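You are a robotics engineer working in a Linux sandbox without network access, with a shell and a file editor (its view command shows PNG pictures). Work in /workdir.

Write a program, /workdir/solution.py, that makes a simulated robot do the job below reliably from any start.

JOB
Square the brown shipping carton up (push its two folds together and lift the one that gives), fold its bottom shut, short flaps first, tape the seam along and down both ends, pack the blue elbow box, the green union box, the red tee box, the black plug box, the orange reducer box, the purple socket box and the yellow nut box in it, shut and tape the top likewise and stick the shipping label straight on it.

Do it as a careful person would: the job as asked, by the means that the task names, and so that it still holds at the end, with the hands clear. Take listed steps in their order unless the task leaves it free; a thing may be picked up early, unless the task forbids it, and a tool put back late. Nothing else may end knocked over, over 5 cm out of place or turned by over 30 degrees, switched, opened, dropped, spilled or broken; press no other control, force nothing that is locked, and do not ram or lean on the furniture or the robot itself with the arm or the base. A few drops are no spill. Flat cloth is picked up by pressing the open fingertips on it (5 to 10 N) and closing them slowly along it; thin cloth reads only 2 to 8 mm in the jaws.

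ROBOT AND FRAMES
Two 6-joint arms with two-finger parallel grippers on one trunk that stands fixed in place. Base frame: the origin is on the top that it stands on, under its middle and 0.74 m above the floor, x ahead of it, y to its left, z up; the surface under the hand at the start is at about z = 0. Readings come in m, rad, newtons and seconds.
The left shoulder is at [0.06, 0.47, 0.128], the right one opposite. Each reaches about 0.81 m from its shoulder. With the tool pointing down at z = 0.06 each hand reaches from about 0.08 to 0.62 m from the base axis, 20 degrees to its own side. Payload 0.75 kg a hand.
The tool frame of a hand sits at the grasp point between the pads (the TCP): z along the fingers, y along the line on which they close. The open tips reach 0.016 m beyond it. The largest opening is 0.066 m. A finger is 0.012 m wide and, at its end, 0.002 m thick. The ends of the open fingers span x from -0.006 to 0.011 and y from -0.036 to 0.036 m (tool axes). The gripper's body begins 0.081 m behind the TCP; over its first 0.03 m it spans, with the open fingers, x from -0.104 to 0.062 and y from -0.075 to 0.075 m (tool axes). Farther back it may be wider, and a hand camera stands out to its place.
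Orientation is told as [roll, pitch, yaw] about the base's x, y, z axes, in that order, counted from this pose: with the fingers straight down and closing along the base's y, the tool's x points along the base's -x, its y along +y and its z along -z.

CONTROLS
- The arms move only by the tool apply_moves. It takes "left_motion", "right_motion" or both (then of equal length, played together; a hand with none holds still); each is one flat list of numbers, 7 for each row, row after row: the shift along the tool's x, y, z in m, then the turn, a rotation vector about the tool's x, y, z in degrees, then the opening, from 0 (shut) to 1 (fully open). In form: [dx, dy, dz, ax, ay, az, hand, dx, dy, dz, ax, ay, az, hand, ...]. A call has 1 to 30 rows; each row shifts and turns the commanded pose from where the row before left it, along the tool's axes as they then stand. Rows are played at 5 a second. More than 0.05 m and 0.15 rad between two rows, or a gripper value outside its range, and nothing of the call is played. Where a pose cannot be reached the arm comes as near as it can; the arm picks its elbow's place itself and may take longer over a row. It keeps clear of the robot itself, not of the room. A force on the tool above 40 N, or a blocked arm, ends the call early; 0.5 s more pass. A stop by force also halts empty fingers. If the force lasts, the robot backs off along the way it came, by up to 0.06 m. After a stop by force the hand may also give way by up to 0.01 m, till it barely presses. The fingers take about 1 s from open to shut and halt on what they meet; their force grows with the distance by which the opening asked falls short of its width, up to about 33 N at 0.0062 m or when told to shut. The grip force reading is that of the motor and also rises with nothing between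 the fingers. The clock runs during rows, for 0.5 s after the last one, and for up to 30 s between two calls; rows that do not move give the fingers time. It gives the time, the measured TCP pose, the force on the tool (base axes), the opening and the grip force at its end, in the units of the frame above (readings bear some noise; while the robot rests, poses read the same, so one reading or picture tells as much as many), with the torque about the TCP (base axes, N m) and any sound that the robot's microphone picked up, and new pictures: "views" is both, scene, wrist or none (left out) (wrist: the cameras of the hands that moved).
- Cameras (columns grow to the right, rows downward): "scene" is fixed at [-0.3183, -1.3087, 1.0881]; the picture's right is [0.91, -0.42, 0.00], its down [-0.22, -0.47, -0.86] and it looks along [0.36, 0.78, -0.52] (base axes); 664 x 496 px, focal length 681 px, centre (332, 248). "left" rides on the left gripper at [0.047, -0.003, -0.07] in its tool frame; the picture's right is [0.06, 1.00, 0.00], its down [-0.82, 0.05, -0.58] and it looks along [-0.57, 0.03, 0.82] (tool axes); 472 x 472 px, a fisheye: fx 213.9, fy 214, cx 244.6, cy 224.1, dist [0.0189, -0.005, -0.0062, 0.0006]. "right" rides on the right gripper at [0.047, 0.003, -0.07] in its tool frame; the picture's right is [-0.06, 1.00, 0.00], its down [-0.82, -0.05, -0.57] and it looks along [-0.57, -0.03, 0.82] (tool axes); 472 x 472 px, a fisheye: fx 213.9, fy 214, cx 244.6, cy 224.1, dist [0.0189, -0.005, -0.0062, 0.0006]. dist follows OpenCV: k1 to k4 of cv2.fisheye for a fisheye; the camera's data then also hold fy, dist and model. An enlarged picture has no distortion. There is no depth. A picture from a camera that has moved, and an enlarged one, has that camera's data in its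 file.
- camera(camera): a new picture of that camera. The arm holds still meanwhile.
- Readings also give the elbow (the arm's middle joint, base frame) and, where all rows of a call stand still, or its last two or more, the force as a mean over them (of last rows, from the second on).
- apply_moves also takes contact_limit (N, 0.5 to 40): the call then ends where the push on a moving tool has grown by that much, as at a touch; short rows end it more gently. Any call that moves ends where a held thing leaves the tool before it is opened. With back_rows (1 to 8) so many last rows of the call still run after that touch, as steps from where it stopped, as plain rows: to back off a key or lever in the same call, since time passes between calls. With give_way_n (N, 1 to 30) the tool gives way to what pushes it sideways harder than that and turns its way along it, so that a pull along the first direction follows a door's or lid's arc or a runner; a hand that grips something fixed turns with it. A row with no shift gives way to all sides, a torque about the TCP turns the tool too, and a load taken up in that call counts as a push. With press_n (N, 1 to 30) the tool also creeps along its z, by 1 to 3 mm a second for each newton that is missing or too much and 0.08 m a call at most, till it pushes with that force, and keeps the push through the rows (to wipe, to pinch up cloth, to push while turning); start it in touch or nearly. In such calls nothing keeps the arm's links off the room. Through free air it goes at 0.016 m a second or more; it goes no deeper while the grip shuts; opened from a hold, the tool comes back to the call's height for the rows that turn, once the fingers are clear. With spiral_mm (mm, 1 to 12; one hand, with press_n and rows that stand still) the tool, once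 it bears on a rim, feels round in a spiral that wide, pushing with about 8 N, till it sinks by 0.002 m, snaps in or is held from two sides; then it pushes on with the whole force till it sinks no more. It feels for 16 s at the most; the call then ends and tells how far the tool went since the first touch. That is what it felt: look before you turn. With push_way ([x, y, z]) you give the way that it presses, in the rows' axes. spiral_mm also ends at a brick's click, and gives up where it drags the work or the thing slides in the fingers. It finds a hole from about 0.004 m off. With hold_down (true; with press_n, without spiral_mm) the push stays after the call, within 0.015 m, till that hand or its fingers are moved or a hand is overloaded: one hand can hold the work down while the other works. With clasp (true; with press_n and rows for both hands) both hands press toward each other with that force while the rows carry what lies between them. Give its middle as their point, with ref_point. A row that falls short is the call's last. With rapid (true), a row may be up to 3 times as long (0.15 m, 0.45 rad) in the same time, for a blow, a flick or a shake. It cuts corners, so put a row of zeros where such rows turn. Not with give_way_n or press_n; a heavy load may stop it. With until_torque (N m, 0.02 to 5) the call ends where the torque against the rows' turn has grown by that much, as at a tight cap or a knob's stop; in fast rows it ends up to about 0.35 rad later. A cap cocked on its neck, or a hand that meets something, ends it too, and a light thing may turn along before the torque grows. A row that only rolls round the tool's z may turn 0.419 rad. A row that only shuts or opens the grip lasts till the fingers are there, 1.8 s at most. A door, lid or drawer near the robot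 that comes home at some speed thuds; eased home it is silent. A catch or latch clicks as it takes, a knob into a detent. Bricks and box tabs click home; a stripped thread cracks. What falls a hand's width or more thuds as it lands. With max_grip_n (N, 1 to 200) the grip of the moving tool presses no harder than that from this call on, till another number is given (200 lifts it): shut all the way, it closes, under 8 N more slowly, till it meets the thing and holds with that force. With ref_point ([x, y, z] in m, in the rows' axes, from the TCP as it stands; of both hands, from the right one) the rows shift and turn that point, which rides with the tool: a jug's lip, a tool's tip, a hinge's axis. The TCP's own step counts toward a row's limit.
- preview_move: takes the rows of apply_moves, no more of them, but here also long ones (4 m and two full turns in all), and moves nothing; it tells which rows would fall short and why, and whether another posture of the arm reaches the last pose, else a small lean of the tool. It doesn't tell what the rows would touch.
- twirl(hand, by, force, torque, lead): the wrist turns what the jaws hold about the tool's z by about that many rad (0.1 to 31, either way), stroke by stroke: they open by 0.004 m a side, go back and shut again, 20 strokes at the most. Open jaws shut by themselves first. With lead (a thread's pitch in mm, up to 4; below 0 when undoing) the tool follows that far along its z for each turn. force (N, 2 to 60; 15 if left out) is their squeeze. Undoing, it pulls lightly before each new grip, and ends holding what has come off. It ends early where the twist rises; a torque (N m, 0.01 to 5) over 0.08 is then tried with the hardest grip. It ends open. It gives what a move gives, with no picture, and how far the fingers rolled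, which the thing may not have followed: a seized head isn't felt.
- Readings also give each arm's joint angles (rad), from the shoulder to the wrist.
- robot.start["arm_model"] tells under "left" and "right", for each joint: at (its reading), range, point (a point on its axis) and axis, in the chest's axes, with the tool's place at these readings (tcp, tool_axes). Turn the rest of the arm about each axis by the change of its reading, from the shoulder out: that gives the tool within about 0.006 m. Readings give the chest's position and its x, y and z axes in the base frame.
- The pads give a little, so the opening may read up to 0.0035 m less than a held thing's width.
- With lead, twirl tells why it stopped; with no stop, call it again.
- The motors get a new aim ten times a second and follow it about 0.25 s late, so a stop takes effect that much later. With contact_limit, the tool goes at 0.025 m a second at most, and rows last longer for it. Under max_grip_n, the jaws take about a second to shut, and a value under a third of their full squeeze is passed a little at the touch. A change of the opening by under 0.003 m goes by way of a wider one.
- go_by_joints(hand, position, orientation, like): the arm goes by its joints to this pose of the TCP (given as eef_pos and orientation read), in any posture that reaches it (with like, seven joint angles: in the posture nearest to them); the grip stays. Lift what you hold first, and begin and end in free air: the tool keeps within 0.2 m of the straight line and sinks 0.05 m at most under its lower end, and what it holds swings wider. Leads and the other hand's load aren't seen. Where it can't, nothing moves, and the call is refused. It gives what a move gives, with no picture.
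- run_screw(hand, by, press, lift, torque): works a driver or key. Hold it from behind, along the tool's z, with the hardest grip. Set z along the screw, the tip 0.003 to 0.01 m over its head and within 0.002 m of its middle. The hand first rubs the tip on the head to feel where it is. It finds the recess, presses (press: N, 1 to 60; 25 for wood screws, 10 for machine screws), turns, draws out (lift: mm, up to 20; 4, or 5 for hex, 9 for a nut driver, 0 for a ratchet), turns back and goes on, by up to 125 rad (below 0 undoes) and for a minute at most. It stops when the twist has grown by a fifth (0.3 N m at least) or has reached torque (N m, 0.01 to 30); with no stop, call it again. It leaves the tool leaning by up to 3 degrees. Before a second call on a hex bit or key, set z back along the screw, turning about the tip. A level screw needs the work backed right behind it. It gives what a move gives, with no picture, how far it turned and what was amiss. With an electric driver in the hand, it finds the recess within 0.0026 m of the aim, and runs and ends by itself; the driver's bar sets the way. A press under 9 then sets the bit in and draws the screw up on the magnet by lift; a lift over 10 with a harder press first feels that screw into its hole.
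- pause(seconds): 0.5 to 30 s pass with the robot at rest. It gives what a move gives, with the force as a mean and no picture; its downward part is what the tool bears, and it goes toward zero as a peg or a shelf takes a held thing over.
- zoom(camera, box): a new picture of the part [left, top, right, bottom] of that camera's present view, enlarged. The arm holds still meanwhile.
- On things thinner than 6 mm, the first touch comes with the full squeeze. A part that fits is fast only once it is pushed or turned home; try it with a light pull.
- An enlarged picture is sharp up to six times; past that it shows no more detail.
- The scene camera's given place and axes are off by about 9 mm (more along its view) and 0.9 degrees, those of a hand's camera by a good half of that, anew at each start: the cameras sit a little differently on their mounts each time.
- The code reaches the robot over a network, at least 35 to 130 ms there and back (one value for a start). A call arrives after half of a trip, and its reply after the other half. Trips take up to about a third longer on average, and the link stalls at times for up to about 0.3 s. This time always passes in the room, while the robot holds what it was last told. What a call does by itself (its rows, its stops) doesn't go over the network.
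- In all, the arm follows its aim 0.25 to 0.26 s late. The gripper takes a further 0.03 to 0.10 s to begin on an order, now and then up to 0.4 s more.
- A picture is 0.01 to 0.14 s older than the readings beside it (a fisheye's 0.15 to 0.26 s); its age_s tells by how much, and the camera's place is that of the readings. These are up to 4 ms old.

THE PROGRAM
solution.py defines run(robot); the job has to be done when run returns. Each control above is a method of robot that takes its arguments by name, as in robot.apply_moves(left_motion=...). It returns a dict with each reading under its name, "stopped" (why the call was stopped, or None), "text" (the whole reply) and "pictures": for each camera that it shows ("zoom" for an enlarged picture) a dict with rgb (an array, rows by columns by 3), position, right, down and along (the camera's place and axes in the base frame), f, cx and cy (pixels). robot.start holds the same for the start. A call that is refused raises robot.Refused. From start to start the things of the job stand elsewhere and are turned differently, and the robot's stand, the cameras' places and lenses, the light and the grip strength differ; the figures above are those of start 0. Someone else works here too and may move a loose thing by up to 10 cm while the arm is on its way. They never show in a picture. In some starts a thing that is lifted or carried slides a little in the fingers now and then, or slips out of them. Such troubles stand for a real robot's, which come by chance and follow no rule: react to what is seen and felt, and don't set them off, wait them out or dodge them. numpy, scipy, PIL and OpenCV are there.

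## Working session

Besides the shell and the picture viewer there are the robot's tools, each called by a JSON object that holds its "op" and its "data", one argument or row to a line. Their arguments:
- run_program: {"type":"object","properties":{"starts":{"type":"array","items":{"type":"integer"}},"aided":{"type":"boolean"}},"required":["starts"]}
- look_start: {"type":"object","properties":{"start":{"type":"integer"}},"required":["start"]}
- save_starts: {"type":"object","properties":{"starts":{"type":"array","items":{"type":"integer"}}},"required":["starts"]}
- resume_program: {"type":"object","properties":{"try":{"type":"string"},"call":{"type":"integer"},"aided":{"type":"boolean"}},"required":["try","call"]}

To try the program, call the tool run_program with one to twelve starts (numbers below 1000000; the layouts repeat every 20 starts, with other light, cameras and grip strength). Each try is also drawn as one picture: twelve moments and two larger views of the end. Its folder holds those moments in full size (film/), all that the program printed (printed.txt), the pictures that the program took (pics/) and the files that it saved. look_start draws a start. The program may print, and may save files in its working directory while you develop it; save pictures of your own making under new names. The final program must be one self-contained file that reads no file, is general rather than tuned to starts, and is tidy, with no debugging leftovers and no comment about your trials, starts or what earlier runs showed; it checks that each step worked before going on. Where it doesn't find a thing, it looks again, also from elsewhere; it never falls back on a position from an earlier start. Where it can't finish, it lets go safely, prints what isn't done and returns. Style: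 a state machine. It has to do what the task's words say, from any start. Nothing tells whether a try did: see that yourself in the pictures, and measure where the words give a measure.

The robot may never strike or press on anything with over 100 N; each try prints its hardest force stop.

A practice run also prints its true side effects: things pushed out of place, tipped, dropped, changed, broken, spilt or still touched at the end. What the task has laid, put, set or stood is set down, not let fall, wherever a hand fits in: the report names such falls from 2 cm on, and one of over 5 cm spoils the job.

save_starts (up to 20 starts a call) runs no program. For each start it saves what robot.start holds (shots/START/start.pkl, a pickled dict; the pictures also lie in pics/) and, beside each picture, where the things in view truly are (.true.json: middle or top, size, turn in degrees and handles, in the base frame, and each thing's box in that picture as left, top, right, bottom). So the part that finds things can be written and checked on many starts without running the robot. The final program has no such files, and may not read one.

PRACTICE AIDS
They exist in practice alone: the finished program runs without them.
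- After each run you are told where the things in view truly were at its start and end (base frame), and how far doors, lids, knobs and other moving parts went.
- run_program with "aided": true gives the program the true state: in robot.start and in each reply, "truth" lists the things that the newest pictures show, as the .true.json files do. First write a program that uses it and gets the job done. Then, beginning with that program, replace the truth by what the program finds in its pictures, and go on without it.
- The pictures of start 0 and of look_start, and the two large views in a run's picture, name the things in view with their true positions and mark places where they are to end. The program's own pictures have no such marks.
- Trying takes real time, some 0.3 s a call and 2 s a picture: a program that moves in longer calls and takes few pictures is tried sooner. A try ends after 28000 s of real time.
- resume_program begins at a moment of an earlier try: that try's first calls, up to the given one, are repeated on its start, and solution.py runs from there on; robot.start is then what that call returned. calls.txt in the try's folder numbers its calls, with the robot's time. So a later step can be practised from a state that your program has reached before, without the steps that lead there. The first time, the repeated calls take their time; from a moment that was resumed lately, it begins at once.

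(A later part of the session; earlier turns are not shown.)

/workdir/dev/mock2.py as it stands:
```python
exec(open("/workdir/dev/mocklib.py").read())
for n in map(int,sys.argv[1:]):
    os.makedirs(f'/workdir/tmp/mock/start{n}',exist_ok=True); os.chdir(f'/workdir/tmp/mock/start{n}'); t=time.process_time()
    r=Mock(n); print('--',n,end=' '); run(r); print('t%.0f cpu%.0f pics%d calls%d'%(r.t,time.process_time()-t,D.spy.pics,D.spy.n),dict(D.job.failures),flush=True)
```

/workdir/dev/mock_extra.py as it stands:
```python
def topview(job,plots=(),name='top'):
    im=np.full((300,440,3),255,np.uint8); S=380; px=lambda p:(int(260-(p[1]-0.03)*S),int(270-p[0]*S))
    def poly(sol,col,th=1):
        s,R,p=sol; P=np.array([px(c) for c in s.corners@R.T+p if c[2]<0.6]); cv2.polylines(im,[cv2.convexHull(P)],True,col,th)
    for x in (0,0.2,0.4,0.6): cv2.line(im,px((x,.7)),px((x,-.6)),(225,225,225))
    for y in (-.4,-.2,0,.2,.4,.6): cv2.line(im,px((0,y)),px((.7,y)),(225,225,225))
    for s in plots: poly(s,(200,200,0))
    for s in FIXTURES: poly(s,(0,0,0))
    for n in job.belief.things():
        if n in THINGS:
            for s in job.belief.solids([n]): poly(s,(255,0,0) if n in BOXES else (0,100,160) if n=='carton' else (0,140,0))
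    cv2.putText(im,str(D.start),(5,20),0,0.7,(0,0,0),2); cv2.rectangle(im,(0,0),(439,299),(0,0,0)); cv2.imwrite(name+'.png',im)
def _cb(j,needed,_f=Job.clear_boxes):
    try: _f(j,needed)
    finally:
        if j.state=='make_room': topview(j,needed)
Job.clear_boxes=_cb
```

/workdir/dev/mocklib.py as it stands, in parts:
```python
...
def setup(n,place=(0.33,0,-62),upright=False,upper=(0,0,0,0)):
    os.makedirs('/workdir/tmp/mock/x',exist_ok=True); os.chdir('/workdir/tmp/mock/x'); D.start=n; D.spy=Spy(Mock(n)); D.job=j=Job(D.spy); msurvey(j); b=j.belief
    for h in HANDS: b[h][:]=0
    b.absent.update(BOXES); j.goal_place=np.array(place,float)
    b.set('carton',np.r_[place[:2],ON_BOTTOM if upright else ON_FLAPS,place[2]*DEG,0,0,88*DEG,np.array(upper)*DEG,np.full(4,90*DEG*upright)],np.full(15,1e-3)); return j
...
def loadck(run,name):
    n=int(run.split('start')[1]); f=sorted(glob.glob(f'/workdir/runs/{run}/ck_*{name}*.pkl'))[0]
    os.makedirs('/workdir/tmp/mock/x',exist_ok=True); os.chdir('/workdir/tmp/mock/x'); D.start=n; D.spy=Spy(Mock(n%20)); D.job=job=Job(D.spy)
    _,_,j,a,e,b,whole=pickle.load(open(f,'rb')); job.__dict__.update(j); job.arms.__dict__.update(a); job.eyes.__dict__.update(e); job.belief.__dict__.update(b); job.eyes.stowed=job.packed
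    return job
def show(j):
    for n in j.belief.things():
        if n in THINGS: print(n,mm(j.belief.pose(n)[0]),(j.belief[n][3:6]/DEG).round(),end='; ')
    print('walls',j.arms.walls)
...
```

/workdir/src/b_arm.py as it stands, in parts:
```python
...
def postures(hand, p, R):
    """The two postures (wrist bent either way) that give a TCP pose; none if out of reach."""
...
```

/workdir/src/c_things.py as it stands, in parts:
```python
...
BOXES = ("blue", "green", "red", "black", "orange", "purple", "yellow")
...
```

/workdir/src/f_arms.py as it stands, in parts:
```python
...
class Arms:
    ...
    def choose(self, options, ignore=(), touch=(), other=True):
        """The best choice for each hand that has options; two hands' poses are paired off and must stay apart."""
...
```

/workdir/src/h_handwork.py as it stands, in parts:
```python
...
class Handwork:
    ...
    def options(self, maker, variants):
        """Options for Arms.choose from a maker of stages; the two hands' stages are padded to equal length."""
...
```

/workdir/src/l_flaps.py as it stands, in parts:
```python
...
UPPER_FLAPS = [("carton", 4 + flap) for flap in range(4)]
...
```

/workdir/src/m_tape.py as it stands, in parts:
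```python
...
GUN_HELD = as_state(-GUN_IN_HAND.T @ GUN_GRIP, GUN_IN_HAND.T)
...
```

```bash
cd /workdir && cat > tmp/t2.py <<'E'
exec(open('/workdir/dev/mocklib.py').read())
def prof(j):
    a=j.arms
    try: ch=a.choose(j.options(j.stroking,j.STROKES),[*UPPER_FLAPS,*BOXES],['carton'],other=False)
    except Trouble as t: return '   --     '
    c=ch['right']; return '%.2f/%.2f '%(min(x.score for x in ch.values()),c.postures[:,2].min())
j=loadck('067_start7','239_tape'); show(j); print(prof(j))
for up in (0,1):
  for az in (-50,-54,-58,-62):
    for x in (0.31,0.33,0.35,0.37):
        row=[]
        for y in (-0.04,-0.02,0,0.02,0.04):
            j=setup(7,(x,y,az),up,(52,87,52,87)); b=j.belief; b['gun'][:], b.holder['gun']=GUN_HELD,'right'; b.absent.add('leaflet')
            row.append(prof(j))
        print(up,az,x,*row)
E
python3 tmp/t2.py
```

```text
carton [352 -10 126] [-52.   0.   0.]; gun [ 382 -419  213] [  0. 180.  25.]; feeder [ 239 -228   38] [-85.   0.   0.]; leaflet [500 -48   1] [-9.  0. 30.]; blue [ 81 177  18] [122.  -0.   0.]; green [445 284  19] [-31.   0.   0.]; red [499 358  18] [153.   0.   0.]; black [403 497  18] [51.  0.  0.]; orange [ 96 301  18] [22. -0.  0.]; purple [273 380  18] [21.  0.  0.]; yellow [372 342  18] [-178.   -0.   -0.]; walls [0.665 0.641]
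0.92/1.20 
0 -50 0.31 0.97/1.43  0.97/1.31  0.97/1.19  0.97/1.05  0.97/0.87 
0 -50 0.33 0.97/1.43  0.97/1.32  0.97/1.19  0.97/1.05  0.97/0.88 
0 -50 0.35 0.97/1.43  0.97/1.31  0.97/1.19  0.97/1.05  0.97/0.88 
0 -50 0.37 0.97/1.42  0.97/1.31  0.97/1.18  0.97/1.04  0.97/0.87 
0 -54 0.31 0.97/1.32  0.97/1.20  0.97/1.06  0.97/0.89  0.96/0.66 
0 -54 0.33 0.97/1.32  0.97/1.20  0.97/1.06  0.97/0.89  0.96/0.67 
0 -54 0.35 0.97/1.32  0.97/1.20  0.97/1.05  0.97/0.89  0.88/0.66 
0 -54 0.37 0.74/1.31  0.97/1.19  0.97/1.04  0.87/0.87  0.87/0.64 
0 -58 0.31 0.97/1.21  0.97/1.07  0.96/0.90  0.88/0.68     --     
0 -58 0.33 0.97/1.21  0.97/1.07  0.87/0.90  0.87/0.69     --     
0 -58 0.35 0.83/1.20  0.97/1.06  0.87/0.90  0.77/0.68     --     
0 -58 0.37 0.86/1.19  0.87/1.05  0.87/0.88     --         --     
0 -62 0.31 0.96/1.08  0.87/0.92  0.87/0.71     --         --     
0 -62 0.33 0.87/1.08  0.87/0.92     --         --         --     
0 -62 0.35 0.87/1.07     --         --         --         --     
0 -62 0.37    --         --         --         --         --     
1 -50 0.31 0.17/1.52  0.17/1.41  0.37/1.29  0.79/1.16  0.73/1.00 
1 -50 0.33 0.97/1.52  0.89/1.41  0.89/1.29  0.89/1.16  0.89/1.01 
1 -50 0.35 0.97/1.52  0.97/1.41  0.97/1.29  0.89/1.16  0.89/1.00 
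1 -50 0.37 0.97/1.51  0.97/1.40  0.97/1.28  0.97/1.15  0.97/1.00 
1 -54 0.31 0.34/1.42  0.51/1.30  0.89/1.17  0.89/1.01  0.89/0.83 
1 -54 0.33 0.97/1.42  0.97/1.30  0.97/1.17  0.96/1.02  0.96/0.83 
1 -54 0.35 0.97/1.42  0.97/1.30  0.97/1.16  0.97/1.01  0.96/0.83 
1 -54 0.37 0.97/1.41  0.97/1.29  0.97/1.16  0.97/1.00  0.96/0.82 
1 -58 0.31 0.71/1.31  0.96/1.18  0.96/1.03  0.96/0.85  0.79/0.59 
1 -58 0.33 0.97/1.31  0.96/1.18  0.96/1.03  0.96/0.85  0.79/0.59 
1 -58 0.35 0.97/1.30  0.97/1.17  0.96/1.02  0.96/0.84  0.77/0.58 
1 -58 0.37 0.97/1.29  0.77/1.16  0.77/1.01  0.87/0.83  0.71/0.56 
1 -62 0.31 0.96/1.19  0.96/1.04  0.96/0.87  0.86/0.62     --     
1 -62 0.33 0.96/1.19  0.96/1.04  0.96/0.86  0.86/0.62     --     
1 -62 0.35 0.87/1.18  0.87/1.03  0.87/0.86  0.83/0.61     --     
1 -62 0.37    --         --         --         --         --     
```

```bash
cd /workdir && cat src/l_flaps.py src/o_packing.py src/p_label.py
```

```text
# ---------------------------------------------------------------- folding the flaps

END, HALF = (LENGTH + CARD) / 2, (WIDTH + CARD) / 2
OWN_LONG = {"left": BACK, "right": FRONT}
UPPER_FLAPS = [("carton", 4 + flap) for flap in range(4)]
SHORT_FLAPS = [UPPER_FLAPS[RIGHT], UPPER_FLAPS[LEFT]]
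CREASED, TUCKED, SPRUNG_BACK, SPLAYED = 55, 86, 53, -47


def swung(fold, radius, offset):
    """How far inward and up from its hinge a point lies that is offset toward a folded flap's outer face."""
    s, c = np.sin(fold * DEG), np.cos(fold * DEG)
    return radius * s - offset * c, radius * c + offset * s


def finger_pose(point, which, R, flip, opening):
    """The pose that brings one fingertip to a point: that on the side -y of the axes R (which = 1), or the other (-1)."""
    return tip_pose(point + which * (opening / 2 + 0.0015) * R[:, 1], rolled(R, flip), opening)


class Site:
    """A hand's frame at the standing carton: s runs along the seam, w across it, z up from the carton's middle.

    The right hand's frame is turned half round, so each hand has its own short flap at -s and its own long one at +w.
    """

    def __init__(self, state, hand):
        self.middle, self.R = state[:3].copy(), turn(2, state[3] + (hand == "right") * np.pi)

    def point(self, s, w, z):
        return self.middle + self.R @ [s, w, z]

    def top(self, s, w, height=0.0):
        """A point over the shut flaps."""
        return self.point(s, w, LONG_HINGE + CARD / 2 + height)

    def axes(self, azimuth, pitch, roll=0.0):
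        return self.R @ turn(2, azimuth * DEG) @ turn(1, pitch * DEG) @ turn(0, roll * DEG) @ frame(X, Y)

    def by_short(self, inward, up, w):
        return self.point(inward - END, w, SHORT_HINGE + 0.001 + up)

    def by_long(self, inward, up, s):
        return self.point(s, HALF - inward, LONG_HINGE + up)


class Folding(Squaring):
    def site(self, hand):
        return Site(self.belief["carton"], hand)

    def folds(self):
        """The folds of the upper long and short flaps, in degrees."""
        upper = self.belief["carton"][UPPER:LOWER] / DEG
        return upper[[FRONT, BACK]], upper[[RIGHT, LEFT]]

    def expect_flaps(self, front=None, back=None, short=None, doubt=6, shift=0.005):
        """The flaps are about to be worked on and should end at these folds."""
        self.eyes.doubts = [self.belief["carton"].copy()]
        self.belief.loosen("carton", carton_noise(shift, 500 * shift, 400 * shift))
        for flap, fold in enumerate((front, short, back, short)):
            if fold is not None:
                self.belief.set("carton", [fold * DEG], [doubt * DEG], first=UPPER + flap)

    def review(self, hands=HANDS):
        """Look at the carton from where the hands have left it, and from farther off if that is not enough."""
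        if not self.glance("carton", hands).confirms("carton"):
            self.inspect("carton", hands)

    def creasing(self, hand, flip, azimuth, roll, pitch):
        """The shut fingers fold a short flap flat, turned so that the hand passes between the long flaps."""
        site = self.site(hand)
        R = site.axes(azimuth, pitch, roll + 180 * flip)
        w = -np.clip((90 - self.belief["carton"][SKEW] / DEG) * 0.002, -0.012, 0.012)
        first = self.folds()[1].min()

        def at(fold, offset=0.005, radius=0.055):
            return tip_pose(site.by_short(*swung(fold, radius, offset), w), R, 0.0)

        return {"hover": [at(first, 0.03, 0.085)], "meet": [at(first, 0.02)],
                "fold": [at(fold) for fold in np.linspace(first, 100, 8)], "leave": [at(75), at(50), at(30, 0.025, 0.09)]}

    CREASES = dict.fromkeys(HANDS, [(abs(azimuth) / 60 + abs(abs(roll) - 45) / 150 + abs(pitch - 52) / 60, flip, azimuth, roll, pitch)
                                    for flip in (0, 1) for azimuth in (0, -10) for roll in (45, -45, 70) for pitch in (52, 45)])

    def crease_short(self):
        """Fold both short flaps down once; that makes them supple and squares the walls."""
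        script = self.prepare("carton", self.creasing, self.CREASES, SHORT_FLAPS)
        self.expect_flaps(short=CREASED)
        script.run("meet", "fold", step=0.01, slack=0.02)
        self.arms.pause(8)
        script.run("leave", step=0.018)
        self.review()

    def bending(self, hand, flip, azimuth, pitch, goal):
        site = self.site(hand)
        R = site.axes(azimuth, pitch, 180 * flip)
        first = self.belief["carton"][UPPER + OWN_LONG[hand]] / DEG
        way = 1 if goal > self.folds()[0].mean() else -1
        s = -0.03 * ramp(max(first, goal), 10, 40)
        beside = min(HALF, swung(first, FLAP, 0)[0] - 0.025 * way)
        rest = goal - way * min(45, 0.5 * abs(goal) + 22)

        def at(fold, radius=0.057):
            return tip_pose(site.by_long(*swung(fold, radius, 0.004 * way), s), R, 0.0)

        def level(inward, up):
            return tip_pose(site.by_long(inward, up, s), R, 0.0)

        return {"hover": [level(beside, 0.11)], "meet": [level(beside, swung(first, 0.057, 0.004 * way)[1])],
                "bend": [at(fold) for fold in np.linspace(first, goal, 8)],
                "leave": [at((goal + rest) / 2), at(rest), level(swung(rest, FLAP, 0)[0] - 0.012 * way, 0.12)]}

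    def bend_long(self, goal, rest, hold=0.5):
        """Push both long flaps, outward or inward, to a fold from which they spring back to rest."""
        variants = [(abs(azimuth + 19) / 100 + abs(pitch - 55) / 60, flip, azimuth, pitch, goal)
                    for flip in (0, 1) for azimuth in (-19, -8, -30) for pitch in (55, 48, 62)]
        script = self.prepare("carton", self.bending, dict.fromkeys(HANDS, variants), UPPER_FLAPS)
        self.expect_flaps(rest, rest, min(CREASED, self.folds()[1].mean()))
        script.run("meet", "bend", step=0.01, slack=0.025)
        self.arms.pause(hold)
        script.run("leave", step=0.016)
        self.review()

    def straddling(self, hand, flip, azimuth, pitch):
        """Long flaps jam on short ones that are not flat. So each hand straddles a long flap and holds a short one down
        with its inner finger; the right hand's outer finger folds the front flap while the left one's braces the carton."""
        site = self.site(hand)
        leaning = min(0, self.belief["carton"][UPPER + OWN_LONG[hand]])
        roll, opening, radius = (52, FULL_OPENING, 0.052) if hand == "right" else (25, 0.046, 0.06)
        reach = (opening + 0.003) * site.axes(azimuth, pitch, roll)[:, 1] @ site.R
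        clear = HALF - max(0.014, reach[1] - 0.016 + FLAP * np.sin(leaning))

        def inner(point):
            return finger_pose(point, 1, site.axes(azimuth, pitch, roll), flip, opening)

        def holding_short(fold, w):
            return inner(site.by_short(*swung(fold, radius, 0.004), w))

        def outer(fold, roll, opening, out=0.003):
            point = site.by_long(*swung(fold, 0.044, out), radius - END + reach[0])
            return finger_pose(point, -1, site.axes(azimuth, pitch, roll), flip, opening)

        hover = inner(site.by_short(-0.01, 0.066, clear))
        stages = {"hover": [hover], "short": [holding_short(fold, clear) for fold in (35, 50, 65, 80, 96)],
                  "brace": [holding_short(96, HALF - 0.008 - reach[1])]}
        if hand == "left":
            return {**stages, "leave": [holding_short(96, clear), holding_short(60, clear), hover]}
        return {**stages, "start": [holding_short(96, HALF - 0.028 - reach[1])],
                "fold": [outer(*step) for step in ((55, 42, 0.06), (66, 30, 0.054), (78, 5, 0.05), (97, -12, 0.045))],
                "ease": [outer(70, -20, 0.05), outer(45, -20, 0.055)], "leave": [outer(45, -10, 0.055, 0.07)]}

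    STRADDLES = dict.fromkeys(HANDS, [(abs(azimuth) / 40 + abs(pitch - 38) / 30, flip, azimuth, pitch)
                                      for flip in (0, 1) for azimuth in (0, -6, 6) for pitch in (38, 43)])

    def shut_front(self):
        script = self.prepare("carton", self.straddling, self.STRADDLES, UPPER_FLAPS)
        self.expect_flaps(front=SPRUNG_BACK, back=0, short=TUCKED, shift=0.007)
        script.run("hover", "short", step=0.01, slack=0.022)
        script.run("brace", "start", step=0.006, slack=0.025)
        script.run("fold", step=0.01, slack=0.028)
        self.arms.pause(4)
        script.run("ease", "leave", step=0.016)
        self.review()

    def hooking(self, hand, flip, azimuth, pitch):
        """The left hand braces the carton while the right one presses the front flap down and hooks a finger
        over the front wall. That holds the carton in turn while the left hand folds the back flap."""
        site = self.site(hand)
        first = self.belief["carton"][UPPER + OWN_LONG[hand]] / DEG

        def at(fold, offset=0.004, radius=0.058 if hand == "left" else 0.046, opening=0.064):
            point = site.by_long(*swung(fold, radius, offset), -0.014)
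            if hand == "left":
                return finger_pose(point, 0, site.axes(1.5 * azimuth - 43, pitch + 4, 45), flip, 0.0)
            return finger_pose(point, 1, site.axes(azimuth, pitch, -26), flip, opening)

        pressing = [at(fold) for fold in np.linspace(first, 101, 8)]
        leave = [at(70), at(45), at(35, 0.05)]
        if hand == "left":
            return {"hover": [at(0, 0.035, 0.06)], "meet": [at(0, 0.016, 0), at(0, 0.003, -0.004)], "hook": [],
                    "rise": [at(0, 0.014, 0), at(first, 0.014)], "fold": pressing, "leave": pressing[-1:] + leave}
        return {"hover": [at(first, 0.06)], "meet": [at(first, 0.025), at(first, 0.015)],
                "hook": pressing + [at(101, opening=0.052)] * 2, "leave": [at(101)] + leave}

    def shut_back(self):
        script = self.prepare("carton", self.hooking, self.STRADDLES, UPPER_FLAPS)
        self.expect_flaps(front=SPRUNG_BACK, back=SPRUNG_BACK, short=TUCKED, shift=0.007)
        script.run("meet", "hook", "rise", "fold", step=0.01, slack=0.028)
        self.arms.pause(20)
        script.run("leave", step=0.016)
        self.review()

    def folded(self):
        """Whether the upper flaps lie shut as far as they will without tape."""
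        long, short = self.folds()
        return short.min() > 70 and long.min() > 42

    def fold_next(self, rounds):
        """Do whatever the upper flaps need next."""
        (front, back), short = self.folds()
        if short.min() > 70 and front > 30:
            self.shut_back()
        elif max(front, back) > 4:
            self.bend_long(-22, -4)
        elif short.min() < 35:
            self.crease_short()
        elif min(front, back) < -12:
            self.bend_long(12 + 2 * rounds, -5)
        else:
            self.shut_front()


# ---------------------------------------------------------------- packing

SLOTS = [(s, w) for w in (-0.033, 0.033) for s in (0.028, -0.028)]


class Packing(Turning):
    def in_carton(self, name):
        return name not in self.belief.holder and name not in self.eyes.unsure and self.eyes.over_carton(self.belief.pose(name)[0])

    def level_at(self, s, w):
        """The height of what lies in the carton under a box that is set down here."""
        site = self.site("left")
        points = site.point(s, w, 0) * FLAT + rim(0.03, 0.046, 1.0, 3) @ site.R.T
        solids = self.belief.solids(self.packed)
        return max([CARTON_FLOOR] + [1 - cast(point, -Z[None], solids)[0][0] for point in points if solids])

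    def packing(self, hand, name, slot, lean, righted):
        """Boxes go in across the seam, with the hand's camera over the nearer long wall."""
        site, (s, w) = self.site("left"), slot
        down = frame(-Z, np.sign(w) * site.R[:, 0])
        held = down @ attitude(self.belief[name])
        _, narrow, level = stance(held)
        level = turn(2, wrap(azimuth_of(site.R[:, 0]) - azimuth_of(level[:, narrow]), 180) * DEG) @ level
        spot = site.point(s, w, 0) * FLAT
        outward = cross(unit((spot - SHOULDER[hand]) * FLAT), Z) * DEG
        R = rot(lean * outward) @ rot(righted * rotvec(level @ held.T)) @ held
        place = self.holding(name, spot + (self.level_at(s, w) + np.abs(R[2]) @ BOX_SIZE / 2 + 0.003) * Z, R)
        opened = min(FULL_OPENING, self.arms.width(hand) + 0.012)
        hover = Pose(site.middle * FLAT + 0.235 * Z, rot((22 + lean / 2) * outward) @ place.R, 0.0)
        above = Pose(place.p * FLAT + 0.145 * Z, rot((4 + lean / 2) * outward) @ place.R, 0.0)
        return {"hover": [hover], "above": [above, Pose(place.p + 0.03 * Z, place.R, 0.0)], "down": [place],
                "open": [place._replace(opening=opened)] * 2,
                "leave": [above._replace(opening=opened), hover._replace(opening=opened)]}

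    def pack_box(self, name):
        belief = self.belief
        if name not in belief.holder:
            if name in self.eyes.unsure:
                return self.inspect(name, ["left"])
            if not self.can_grip(name):
                return self.take_box_aside(name, self.carton_plots())
            self.pick_box(name)
        levels = [self.level_at(*slot) for slot in SLOTS]
        variants = [(20 * (level - min(levels)) + 0.02 * k + lean / 30 + 0.5 * (1 - righted), name, slot, lean, righted)
                    for k, (slot, level) in enumerate(zip(SLOTS, levels)) if level < min(levels) + 0.02
                    for lean in (0, 5, 10, 15) for righted in (1, 0.5, 0)]
        belief.loosen(name, IN_HAND * [1, 0.2, 1, 0.3, 0.3, 3])
        script = self.prepare("carton", self.packing, {"left": variants}, touch=["carton", *self.packed])
        floor = self.level_at(*script.variants["left"][1])
        script.run("above", step=0.02, slack=0.012)
        script.run("down", step=0.012)
        self.set_free(name, floor)
        script.run("open", "leave", step=0.025)
        if not self.eyes.study([self.eyes.look("left")]).confirms(name):
            self.inspect(name, ["left"], pitch=80)

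    def carton_plots(self):
        state = self.belief["carton"]
        return [plot(state, state[3], LENGTH + 0.14, WIDTH + 0.24)]


# ---------------------------------------------------------------- the label

BITE, LABEL_ASIDE, DROOP = 0.016, 0.028, 38


class Labelling(Packing):
    def label_grip(self, hand, flip, slant, pitch):
        """Pinch the end of the label that stands out from the feeder, and peel it upward."""
        p, R = self.belief.pose("feeder")
        edge = p + R @ (LABEL_ON_FEEDER - LABEL_LENGTH / 2 * Y)
        tool_R = rolled(frame(heading(azimuth_of(R[:, 1]) + slant, pitch), Z), flip)

        def at(inward, up, opening):
            return tip_pose(edge + (BITE + inward) * R[:, 1] + up * Z, tool_R, opening)

        return {"hover": [at(-0.05, 0.06, 0.033)], "in": [at(-0.035, 0, 0.033), at(0, 0, 0.033)],
                "peel": [at(x, z, 0.0) for x, z in ((-0.005, 0.015), (-0.02, 0.03), (-0.04, 0.05), (-0.04, 0.09), (0, 0.15))]}

    def label_on_feeder(self, views):
        p, R = self.belief.pose("feeder")
        points = p + (LABEL_ON_FEEDER + rim(0.066, 0.1, 0, 6)) @ R.T
        return max(likeness(view.sample(view.pixels(points)[None]), "paper").mean() for view in views) > 0.6

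    def pick_label(self):
        arms, belief = self.arms, self.belief
        self.inspect("feeder", ["right"])
        variants = [(abs(slant) / 150 + abs(pitch - 25) / 60, flip, slant, pitch)
                    for flip in (0, 1) for slant in (0, -15, 15, -28, 28, -40) for pitch in (25, 33, 42)]
        script = self.prepare("feeder", self.label_grip, {"right": variants})
        script.run("in", step=0.012, slack=0.008)
        arms.grip(right=0.0)
        p, R = belief.pose("feeder")
        belief.set("label", as_state(p + R @ LABEL_ON_FEEDER, R), np.zeros(6))
        arms.hold("label", "right", IN_HAND)
        script.run("peel", step=0.008)
        if self.label_on_feeder([self.eyes.look("right")]):
            belief.let_go("label", np.zeros(6))
            belief.absent.add("label")
            raise Trouble("the label stayed on the feeder")
        belief.set("bare feeder", belief["feeder"].copy(), JUST_FOUND)
        belief.absent.add("feeder")

    def sticking(self, hand, side, flip=0, azimuth=0):
        """The right hand lays the label's free end down first; the left one presses it on from end to end."""
        site, w = self.site("left"), side * LABEL_ASIDE
        if hand == "left":
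            def press(s, z):
                return tip_pose(site.top(s, w, z), site.axes(azimuth, 60, 180 * flip), 0.02)

            return {"hover": [press(-0.085, 0.11)], "lay": [], "far": [press(-0.045, 0.025), press(-0.045, -0.006)],
                    "middle": [press(-0.045, 0.02), press(-0.005, 0.02), press(-0.005, -0.008)], "open": [], "draw": [],
                    "near": [press(-0.005, 0.025), press(0.04, 0.03), press(0.04, -0.006)],
                    "leave": [press(0.04, 0.03), press(-0.06, 0.12)]}
        flat = site.R @ turn(2, 90 * DEG)

        def at(s, z, opening=0.0):
            return self.holding("label", site.top(s + BITE - LABEL_LENGTH / 2, w, z), flat, opening)

        return {"hover": [at(0.03, 0.11)], "lay": [at(0.022, 0.07), at(0.036, 0.045), at(0.045, 0.02), at(0.047, 0.009)],
                "open": [at(0.047, 0.013, 0.016)] * 3, "draw": [at(0.07, 0.013, 0.016), at(0.1, 0.013, 0.016), at(0.14, 0.07, 0.016)]}

    def stick_label(self):
        belief = self.belief
        variants = self.easiest(self.sticking, [
            {"right": [(0.1 * (side < 0), side)],
             "left": [(abs(azimuth + 20) / 80, side, flip, azimuth) for flip in (0, 1) for azimuth in (-20, -5, -35)]}
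            for side in (1, -1)], touch=["carton"])
        script = self.prepare("carton", self.sticking, variants)
        side = script.variants["right"][0]
        script.run("lay", "far", "middle", step=0.01)
        site = self.site("left")
        belief.let_go("label", np.zeros(6))
        belief.set("label", as_state(site.top(0.006, side * LABEL_ASIDE, 0.001), site.R @ turn(2, 90 * DEG)), JUST_FOUND)
        script.run("open", "draw", step=0.008)
        script.run("near", "leave", step=0.012)
```

```bash
cd /workdir && cat src/g_eyes.py src/c_things.py
```

```text
# ---------------------------------------------------------------- finding and following the things

UNMOVED = np.array([0.0003, 0.0003, 0, 0.2 * DEG, 0, 0])
JUST_FOUND = np.array([0.007, 0.007, 0.0004, 7 * DEG, 0.002, 0.002])
IN_PADS = np.array([0.005, 0.0007, 0.005, 0.6 * DEG, 0.6 * DEG, 4 * DEG])
FOLDED_FLAT, FLAT_LEVEL = 2 * DEG, 0.0066
BOX_STANCES = ((BOX_SIZE[2] / 2, 0, 0), (BOX_SIZE[1] / 2, 90 * DEG, 0), (BOX_SIZE[0] / 2, 0, 89.5 * DEG))


def lying_carton(middle, yaw, skew):
    """The state of the carton on its front wall, with the flaps straight."""
    level = CARD + WIDTH / 2 * np.sin(skew)
    return np.r_[middle[:2], level, yaw, 90 * DEG, 0, skew, np.zeros(8)]


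def shows_label(view, state):
    """Whether a box in this state would have a white label on a face that the camera sees."""
    R, steps = attitude(state), np.linspace(-0.7, 0.7, 6)
    eye = (view.p - state[:3]) @ R
    for axis in np.flatnonzero(np.abs(unit(eye)) > 0.3):
        face = np.insert(list(itertools.product(steps, steps)), axis, np.sign(eye[axis]), axis=1)
        brightness = view.sample(view.pixels(state[:3] + face * BOX_SIZE / 2 @ R.T)[None]).min(axis=2)
        if (brightness > 0.55).mean() > 0.3:
            return True
    return False


class Eyes:
    """Takes pictures and keeps the estimate in step with them."""

    def __init__(self, robot, arms):
        self.robot, self.arms, self.belief = robot, arms, arms.belief
        self.white, self.whole = {}, {}
        self.tumbled, self.unsure, self.doubts = set(), set(), []
        self.stowed, self.floors, self.sealed = [], (0,), False

    def view(self, camera, picture):
        if camera != "scene" and picture.get("model") == "fisheye":
            self.arms.settle(camera, picture)
        balls = np.vstack([self.arms.balls(h)[:ARM_BALLS - 1 if h == camera else LOAD.start] for h in HANDS])
        view = View(picture, camera, self.belief, balls, self.white.get(camera))
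        self.white[camera] = view.white
        self.whole.setdefault(camera, view)
        return view

    def look(self, camera):
        return self.view(camera, self.robot.camera(camera=camera)["pictures"][camera])

    def close_up(self, point, radius, camera="scene"):
        """An enlarged picture of a ball of space."""
        whole = self.whole[camera]
        whole.place()
        half = np.minimum(whole.focal[0] * radius / norm(point - whole.p), whole.size[1] / 2) * whole.size / whole.size[1]
        centre = np.clip(whole.pixels(np.asarray(point, float)), half, whole.size - half)
        box = np.round(np.r_[centre - half, centre + half]).astype(int).tolist()
        return self.view(camera, self.robot.zoom(camera=camera, box=box)["pictures"]["zoom"])

    def study(self, views, fingers=False, guesses=()):
        """Refine the whole estimate. What is not where it should be is searched for in the same pictures."""
        belief = self.belief
        names = [n for n in belief.things() if n in THINGS or fingers and n.split()[0] in [v.camera for v in views]]
        for name in names:
            if name in THINGS and name != "leaflet":
                belief.loosen(name, UNMOVED)
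        before = belief.snapshot()
        match = fit_edges(views, names)
        lost = [n for n in names if match.denies(n) or n == "carton" and (guesses or match.flaws(n))
                or n == "gun" and {0, 1} & set(match.flaws(n))]
        lost = [n for n in lost if n not in self.stowed and (n not in belief.holder or n in ("gun", *BOXES))]
        if lost:
            belief.restore(before)
            for name in lost:
                if not (self.seek_carton(views, guesses) if name == "carton" else self.seek(name, views)):
                    names.remove(name)
                    self.unsure.add(name)
            match = fit_edges(views, names) if names else Match()
        self.unsure -= {name for name in names if match.confirms(name)}
        if match.confirms("carton"):
            self.doubts = []
        return match

    def trial(self, name, state, spread, views, alone=False):
        """How well a thing's outline can be fitted from one starting state; the estimate stays as it is."""
        belief = self.belief
        with belief.supposing():
            if alone:
                belief.cov[:] = 0
            belief.set(name, state, spread)
            seen, matched = fit_edges(views, [name], rounds=3).tally(name)
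            fitted = belief[name].copy()
        for view in views:
            view.place()
        return Trial(matched - 0.8 * (seen - matched), matched >= max(10, 0.6 * seen), fitted)

    def over_carton(self, point):
        p, R = self.belief.pose("carton")
        return (np.abs((point - p) @ R)[:2] < (LENGTH / 2, WIDTH / 2)).all()

    def guesses(self, name, colours):
        """States in which a thing would explain a patch of its colour."""
        if name in BOXES:
            stances = BOX_STANCES if name in self.tumbled else BOX_STANCES[:1]
            return [[(*p[:2], floor + z, yaw, roll, pitch) for z, roll, pitch in stances for yaw in np.arange(4) * np.pi / 4]
                    for floor in self.floors for p, area in colours.patches(name, floor + 0.022)
                    if 0.0005 < area < 0.007 and p[1] > -0.2 and (floor == 0 or self.over_carton(p))]
        if name == "carton":
            return [[lying_carton(p, yaw * DEG, FOLDED_FLAT) for yaw in (-120, -90, -60)]
                    for p, area in colours.patches("card", FLAT_LEVEL) if area > 0.008]
        if name == "feeder":
            return [[(*p[:2], FEEDER_SIZE[2] / 2, yaw * DEG, 0, 0) for yaw in (-130, -90, -50)]
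                    for p, area in colours.patches("slate", 0.04) if 0.002 < area < 0.03]
        if name == "gun":
            turns = itertools.product(range(0, 360, 40), (0, 180)) if name in self.tumbled else [(-35, 0), (0, 0), (35, 0)]
            states = [np.array([0, 0, GUN_WIDTH / 2, yaw * DEG, roll * DEG, 0]) for yaw, roll in turns]
            return [[state + np.r_[(p - attitude(state) @ ROLL) * FLAT, 0, 0, 0] for state in states]
                    for p, area in colours.patches("tape", 0.035) if 0.002 < area < 0.016]
        if name == "leaflet":
            return [[(x, y, 0, 0, 0, 30 * DEG) for x in (0.46, 0.54)] for y in (-0.03, 0.04, 0.11)]
        return []

    def seek(self, name, views):
        """Search each picture for a thing that rests on the bench. Tells whether it was found."""
        belief = self.belief
        if name in belief.holder:
            return self.seek_held(name, views)
        if name not in THINGS:
            return False
        reach = {"carton": 0.09, "feeder": 0.05, "leaflet": 0.045}.get(name, 0.02)
        swing = (8 if name == "leaflet" else 22) * DEG
        spread = np.r_[JUST_FOUND, 0.002, np.full(8, 0.004)] if name == "carton" else JUST_FOUND
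        anywhere = name not in belief or name in self.unsure or name in self.tumbled
        trials = []
        for view in views:
            colours = ColourMap(view, name)
            groups = [group for group in self.guesses(name, colours) if anywhere or norm(group[0][:2] - belief[name][:2]) < 0.18]
            found = [best_by_colour([colours], group, reach, swing) for group in groups[:8]]
            for state, support, _ in sorted(found, key=lambda f: -f[1] * f[2])[:3 if name == "black" else 2]:
                if support > (0.1 if name == "leaflet" else 0.35):
                    for turned in (0, 45, 90, 135) if name in BOXES else (0,):
                        trial = self.trial(name, state + turned * DEG * np.eye(len(state))[3], spread, [view], alone=True)
                        if trial.good and (name != "black" or shows_label(view, trial.state)):
                            trials.append((trial, view))
        if trials:
            best, view = max(trials, key=lambda pair: pair[0].score)
            belief.set(name, best.state, spread)
            belief.tie(name, view.p, view.twists())
        return bool(trials)

    def seek_held(self, name, views):
        """A held thing can pivot about the line between the pads, and slide across it."""
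        p, R = self.belief[name][:3].copy(), attitude(self.belief[name])
        starts = [as_state(pivot @ p, pivot @ R) for pivot in turn(1, np.arange(-56, 33, 8) * DEG)]
        best = max((self.trial(name, state, IN_PADS, views) for state in starts), key=lambda t: t.score)
        if best.good:
            self.belief.set(name, best.state, IN_PADS)
        return best.good

    def seek_carton(self, views, guesses):
        """Search round the carton's expected state and some others, then for the flaps that do not fit."""
        belief = self.belief
        spread = np.maximum(belief.spread("carton"), np.r_[0.008, 0.008, 0, 4 * DEG, np.zeros(11)])
        starts = [belief["carton"].copy(), *guesses, *self.doubts]
        trials = [self.trial("carton", state, spread, views) for state in starts]
        if not max(trials, key=lambda t: t.score).good:
            maps = [ColourMap(view, "carton") for view in views]
            moved = [best_by_colour(maps, [state], 0.09, 25 * DEG)[0] for state in starts]
            trials += [self.trial("carton", state, spread, views) for state in moved]
        best = max(trials, key=lambda t: t.score)
        before = belief.snapshot()
        belief.set("carton", best.state, spread)
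        if belief["carton"][SKEW] > 45 * DEG and abs(belief["carton"][4]) < 20 * DEG and not self.sealed:
            for flap in (FRONT, BACK, RIGHT, LEFT):
                self.seek_flap(views, flap)
            best = self.trial("carton", belief["carton"].copy(), belief.spread("carton"), views)
        if not best.good:
            belief.restore(before)
        return best.good

    def seek_flap(self, views, flap):
        """Try an upper flap at every angle, and take the best if it is clearly better than the expected one."""
        state = self.belief["carton"]

        def support(angle):
            state[UPPER + flap], total = angle, 0.0
            for view in views:
                outline = Outline(view, ["carton"], only=4 + flap)
                if len(outline.point):
                    offsets, strength, hidden = outline.search(8)
                    near = np.abs(offsets) < 1 + 0.003 * view.focal[0] / outline.dist[:, None]
                    met = ((strength > 0.15) & near).any(axis=1)
                    total += met.sum() - 0.7 * (~met & ~hidden & ~outline.alike).sum()
            return total

        expected = state[UPPER + flap]
        angles = np.r_[expected, np.arange(-70, 96, 5) * DEG]
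        scores = np.array([support(angle) for angle in angles])
        state[UPPER + flap] = expected
        if scores.max() > max(scores[0], 0) + 8:
            self.belief.set("carton", [angles[scores.argmax()]], [4 * DEG], first=UPPER + flap)


Trial = collections.namedtuple("Trial", "score good state")


# ---------------------------------------------------------------- models of the things

class Solid:
    """A convex body between a lower and an upper outline, both counter-clockwise about its z."""

    def __init__(self, low, high, colour):
        low, high = np.array(low, float), np.array(high, float)
        k = len(low)
        i = np.arange(k)
        following = (i + 1) % k
        self.normals = np.vstack([unit(np.cross(low[following] - low, high - low)), -Z, Z])
        self.offsets = (self.normals * np.vstack([low, low[0], high[0]])).sum(axis=1)
        self.corners = np.vstack([low, high])
        self.starts = np.vstack([low, low, high])
        self.ends = np.vstack([high, low[following], high[following]])
        self.faces = np.column_stack([np.r_[i, i, i], np.r_[(i - 1) % k, np.full(k, k), np.full(k, k + 1)]])
        self.drawn = np.ones(3 * k, bool)
        self.half = np.abs(self.corners).max(axis=0)
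        self.colour = colour

    def hit(self, origin, rays):
        """How far each ray runs before it enters the solid (inf if it misses), and through which face."""
        slope = rays @ self.normals.T
        slope[np.abs(slope) < 1e-9] = 1e-9
        t = (self.offsets - self.normals @ origin) / slope
        entering = np.where(slope < 0, t, -np.inf)
        face = entering.argmax(axis=1)
        enter = entering[np.arange(len(rays)), face]
        leave = np.where(slope > 0, t, np.inf).min(axis=1)
        return np.where((enter < leave) & (enter > 0), enter, np.inf), face


def rectangle(x0, x1, y0, y1, z):
    return [(x0, y0, z), (x1, y0, z), (x1, y1, z), (x0, y1, z)]


def cuboid(x, y, z, colour, drawn=True):
    solid = Solid(*(rectangle(-x / 2, x / 2, -y / 2, y / 2, level) for level in (-z / 2, z / 2)), colour)
    solid.drawn[:] = drawn
    return solid


def cylinder(radius, length, colour, sides=20):
    ring = radius * turn(2, np.arange(sides) * 2 * np.pi / sides)[:, :, 0]
    return Solid(ring - length / 2 * Z, ring + length / 2 * Z, colour)


def attitude(state):
    """Axes of a state that begins x, y, z, yaw, roll, pitch."""
    return turn(2, state[3]) @ turn(1, state[5]) @ turn(0, state[4])


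def as_state(p, R):
    return np.r_[p, np.arctan2(R[1, 0], R[0, 0]), np.arctan2(R[2, 1], R[2, 2]), -np.arcsin(np.clip(R[2, 0], -1, 1))]


class Rigid:
    """Solids fixed to one another; the state is x, y, z, yaw, roll, pitch."""

    def __init__(self, *parts):
        self.solids = [solid for solid, _ in parts]
        self.places = np.array([place for _, place in parts], float)

    def place(self, state):
        R = attitude(state)
        return np.repeat(R[None], len(self.solids), axis=0), state[:3] + self.places @ R.T


LENGTH, WIDTH, CARD, FLAP = 0.22, 0.15, 0.004, 0.075
LONG_HINGE, SHORT_HINGE = 0.0507, 0.047
SKEW, UPPER, LOWER = 6, 7, 11
FRONT, RIGHT, BACK, LEFT = range(4)
ON_FLAPS, ON_BOTTOM, CARTON_FLOOR = LONG_HINGE + FLAP, LONG_HINGE + CARD / 2, 2 * CARD


class Carton:
    """Four hinged walls and eight flaps.

    The state goes on with the angle between the front and the end walls, and the folds of the
    upper and the lower flaps (inward is positive) in the order front, right, back, left.
    The carton's x runs along the seam and its z toward the upper flaps.
    """

    def __init__(self):
        self.hinges = np.array([LONG_HINGE, SHORT_HINGE] * 2)
        walls = [cuboid(span, CARD, 2 * h, "card") for span, h in zip([LENGTH, WIDTH] * 2, self.hinges)]
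        flaps = [cuboid(span, CARD, FLAP, "card") for span in [LENGTH, WIDTH - 0.006] * 2]
        self.solids = walls + flaps + flaps

    @staticmethod
    def folds(skew):
        across = WIDTH / 2 * np.array([np.cos(skew), np.sin(skew), 0])
        return np.array([i * LENGTH / 2 * X + j * across for i, j in ((-1, -1), (1, -1), (1, 1), (-1, 1))])

    def place(self, state):
        folds = self.folds(state[SKEW])
        following = folds[[1, 2, 3, 0]]
        along = unit(following - folds)
        inward = np.column_stack([-along[:, 1], along[:, 0], np.zeros(4)])
        middles = (folds + following) / 2 - CARD / 2 * inward
        axes, centres = [np.stack([along, inward, np.tile(Z, (4, 1))], axis=2)], [middles]
        for first, up in ((UPPER, 1), (LOWER, -1)):
            c, s = np.cos(state[first:first + 4, None]), np.sin(state[first:first + 4, None])
            outward = c * up * Z + s * inward
            axes.append(np.stack([up * along, c * inward - s * up * Z, outward], axis=2))
            centres.append(middles + up * self.hinges[:, None] * Z + FLAP / 2 * outward)
        R = attitude(state)
        return R @ np.concatenate(axes), state[:3] + np.concatenate(centres) @ R.T


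class Fingers:
    """A hand's two fingers in its tool frame; the state is the opening."""

    def __init__(self):
        self.solids = []
        for side in (1, -1):
            root, middle, end = ((x0, x1, *sorted((-0.001 * side, y * side))) for x0, x1, y in
                                 ((-0.022, 0.03, 0.055), (-0.008, 0.016, 0.021), (-0.0005, 0.009, 0.001)))
            front = Solid(rectangle(*middle, -0.02), rectangle(*end, 0.02), "black")
            rear = Solid(rectangle(*root, -0.025), rectangle(*middle, 0.025), "black")
            front.drawn[4:8] = rear.drawn[:] = False
            self.solids += [front, rear]

    @staticmethod
    def place(state):
        y = state[0] / 2 + 0.001
        return np.array([np.eye(3)] * 4), np.array([(0, s * y, TIP - back) for s in (1, -1) for back in (0.02, 0.065)])


BOXES = ("blue", "green", "red", "black", "orange", "purple", "yellow")
BOX_SIZE = np.array([0.06, 0.042, 0.036])
FEEDER_SIZE, LABEL_ON_FEEDER = np.array([0.117, 0.1065, 0.073]), np.array([0, -0.026, 0.039])
LABEL_WIDTH, LABEL_LENGTH = 0.076, 0.114
ROLL, ROLLER = np.array([0.035, 0.0095, 0]), np.array([0.1415, -0.0495, 0])
ROLLER_RADIUS, GUN_WIDTH = 0.012, 0.058

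MODELS = {name: Rigid((cuboid(*BOX_SIZE, name), (0, 0, 0))) for name in BOXES}
MODELS["carton"] = Carton()
MODELS["left fingers"] = MODELS["right fingers"] = Fingers()
FEEDER_BODY, SHEET = (cuboid(*FEEDER_SIZE, "slate"), (0, 0.0043, 0)), cuboid(LABEL_WIDTH, LABEL_LENGTH, 0.001, "paper")
MODELS["feeder"], MODELS["bare feeder"] = Rigid(FEEDER_BODY, (SHEET, LABEL_ON_FEEDER)), Rigid(FEEDER_BODY)
MODELS["label"] = Rigid((SHEET, (0, 0, 0)))
MODELS["leaflet"] = Rigid((cuboid(0.1, 0.42, 0.302, "", False), (0.05, 0, 0.156)),
                          (cuboid(0.001, 0.099, 0.067, "card"), (-0.001, -0.1025, 0.0505)),
                          (cuboid(0.001, 0.08, 0.045, "card", False), (-0.001, 0.1, 0.055)),
                          (cuboid(0.001, 0.05, 0.035, "card", False), (-0.001, 0.151, 0.224)))
MODELS["gun"] = Rigid((cuboid(0.131, 0.022, 0.032, "red"), (-0.088, -0.017, 0)),
                      (cylinder(0.053, 0.048, "tape"), ROLL),
                      (cylinder(0.037, 0.054, "red"), ROLL),
                      (cylinder(ROLLER_RADIUS + 0.001, 0.049, "tape", 12), ROLLER),
                      (cylinder(ROLLER_RADIUS - 0.001, 0.052, "black", 12), ROLLER))

THINGS = ("carton", "gun", "feeder", "leaflet", *BOXES, "label", "bare feeder")
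MASS = {"gun": 0.35, **dict.fromkeys(BOXES, 0.05)}
CARRIED_BALLS = {name: np.array([[-0.013, 0, 0, 0.029], [0.013, 0, 0, 0.029]]) for name in BOXES}
CARRIED_BALLS["label"] = np.array([[0, -0.025, -0.005, 0.04], [0, 0.015, -0.04, 0.045]])
CARRIED_BALLS["gun"] = np.array([[-0.138, -0.017, 0, 0.02], [-0.1, -0.017, 0, 0.02],
                                 *([*(ROLL + 0.024 * heading(azimuth)), 0.038] for azimuth in range(0, 360, 72)),
                                 [0.1, -0.025, 0, 0.028], *([*ROLLER[:2], z, 0.013] for z in (-0.016, 0.016))])


def fixture(centre, size, lean=0.0):
    return cuboid(*size, ""), turn(1, lean), np.array(centre, float)


POLE = [fixture((-0.082, 0, 0.36), (0.042, 0.042, 0.68), -0.273), fixture((0, 0, 0.045), (0.09, 0.09, 0.09))]
ARM_BASE = {h: [fixture(SHOULDER[h] - 0.043 * Z, (0.1, 0.1, 0.17)), fixture(SHOULDER[h] - 0.11 * Z, (0.19, 0.19, 0.036)),
                fixture(SHOULDER[h] - [0.14, 0, 0.088], (0.14, 0.11, 0.08))] for h in HANDS}
FIXTURES = POLE + ARM_BASE["left"] + ARM_BASE["right"]
```

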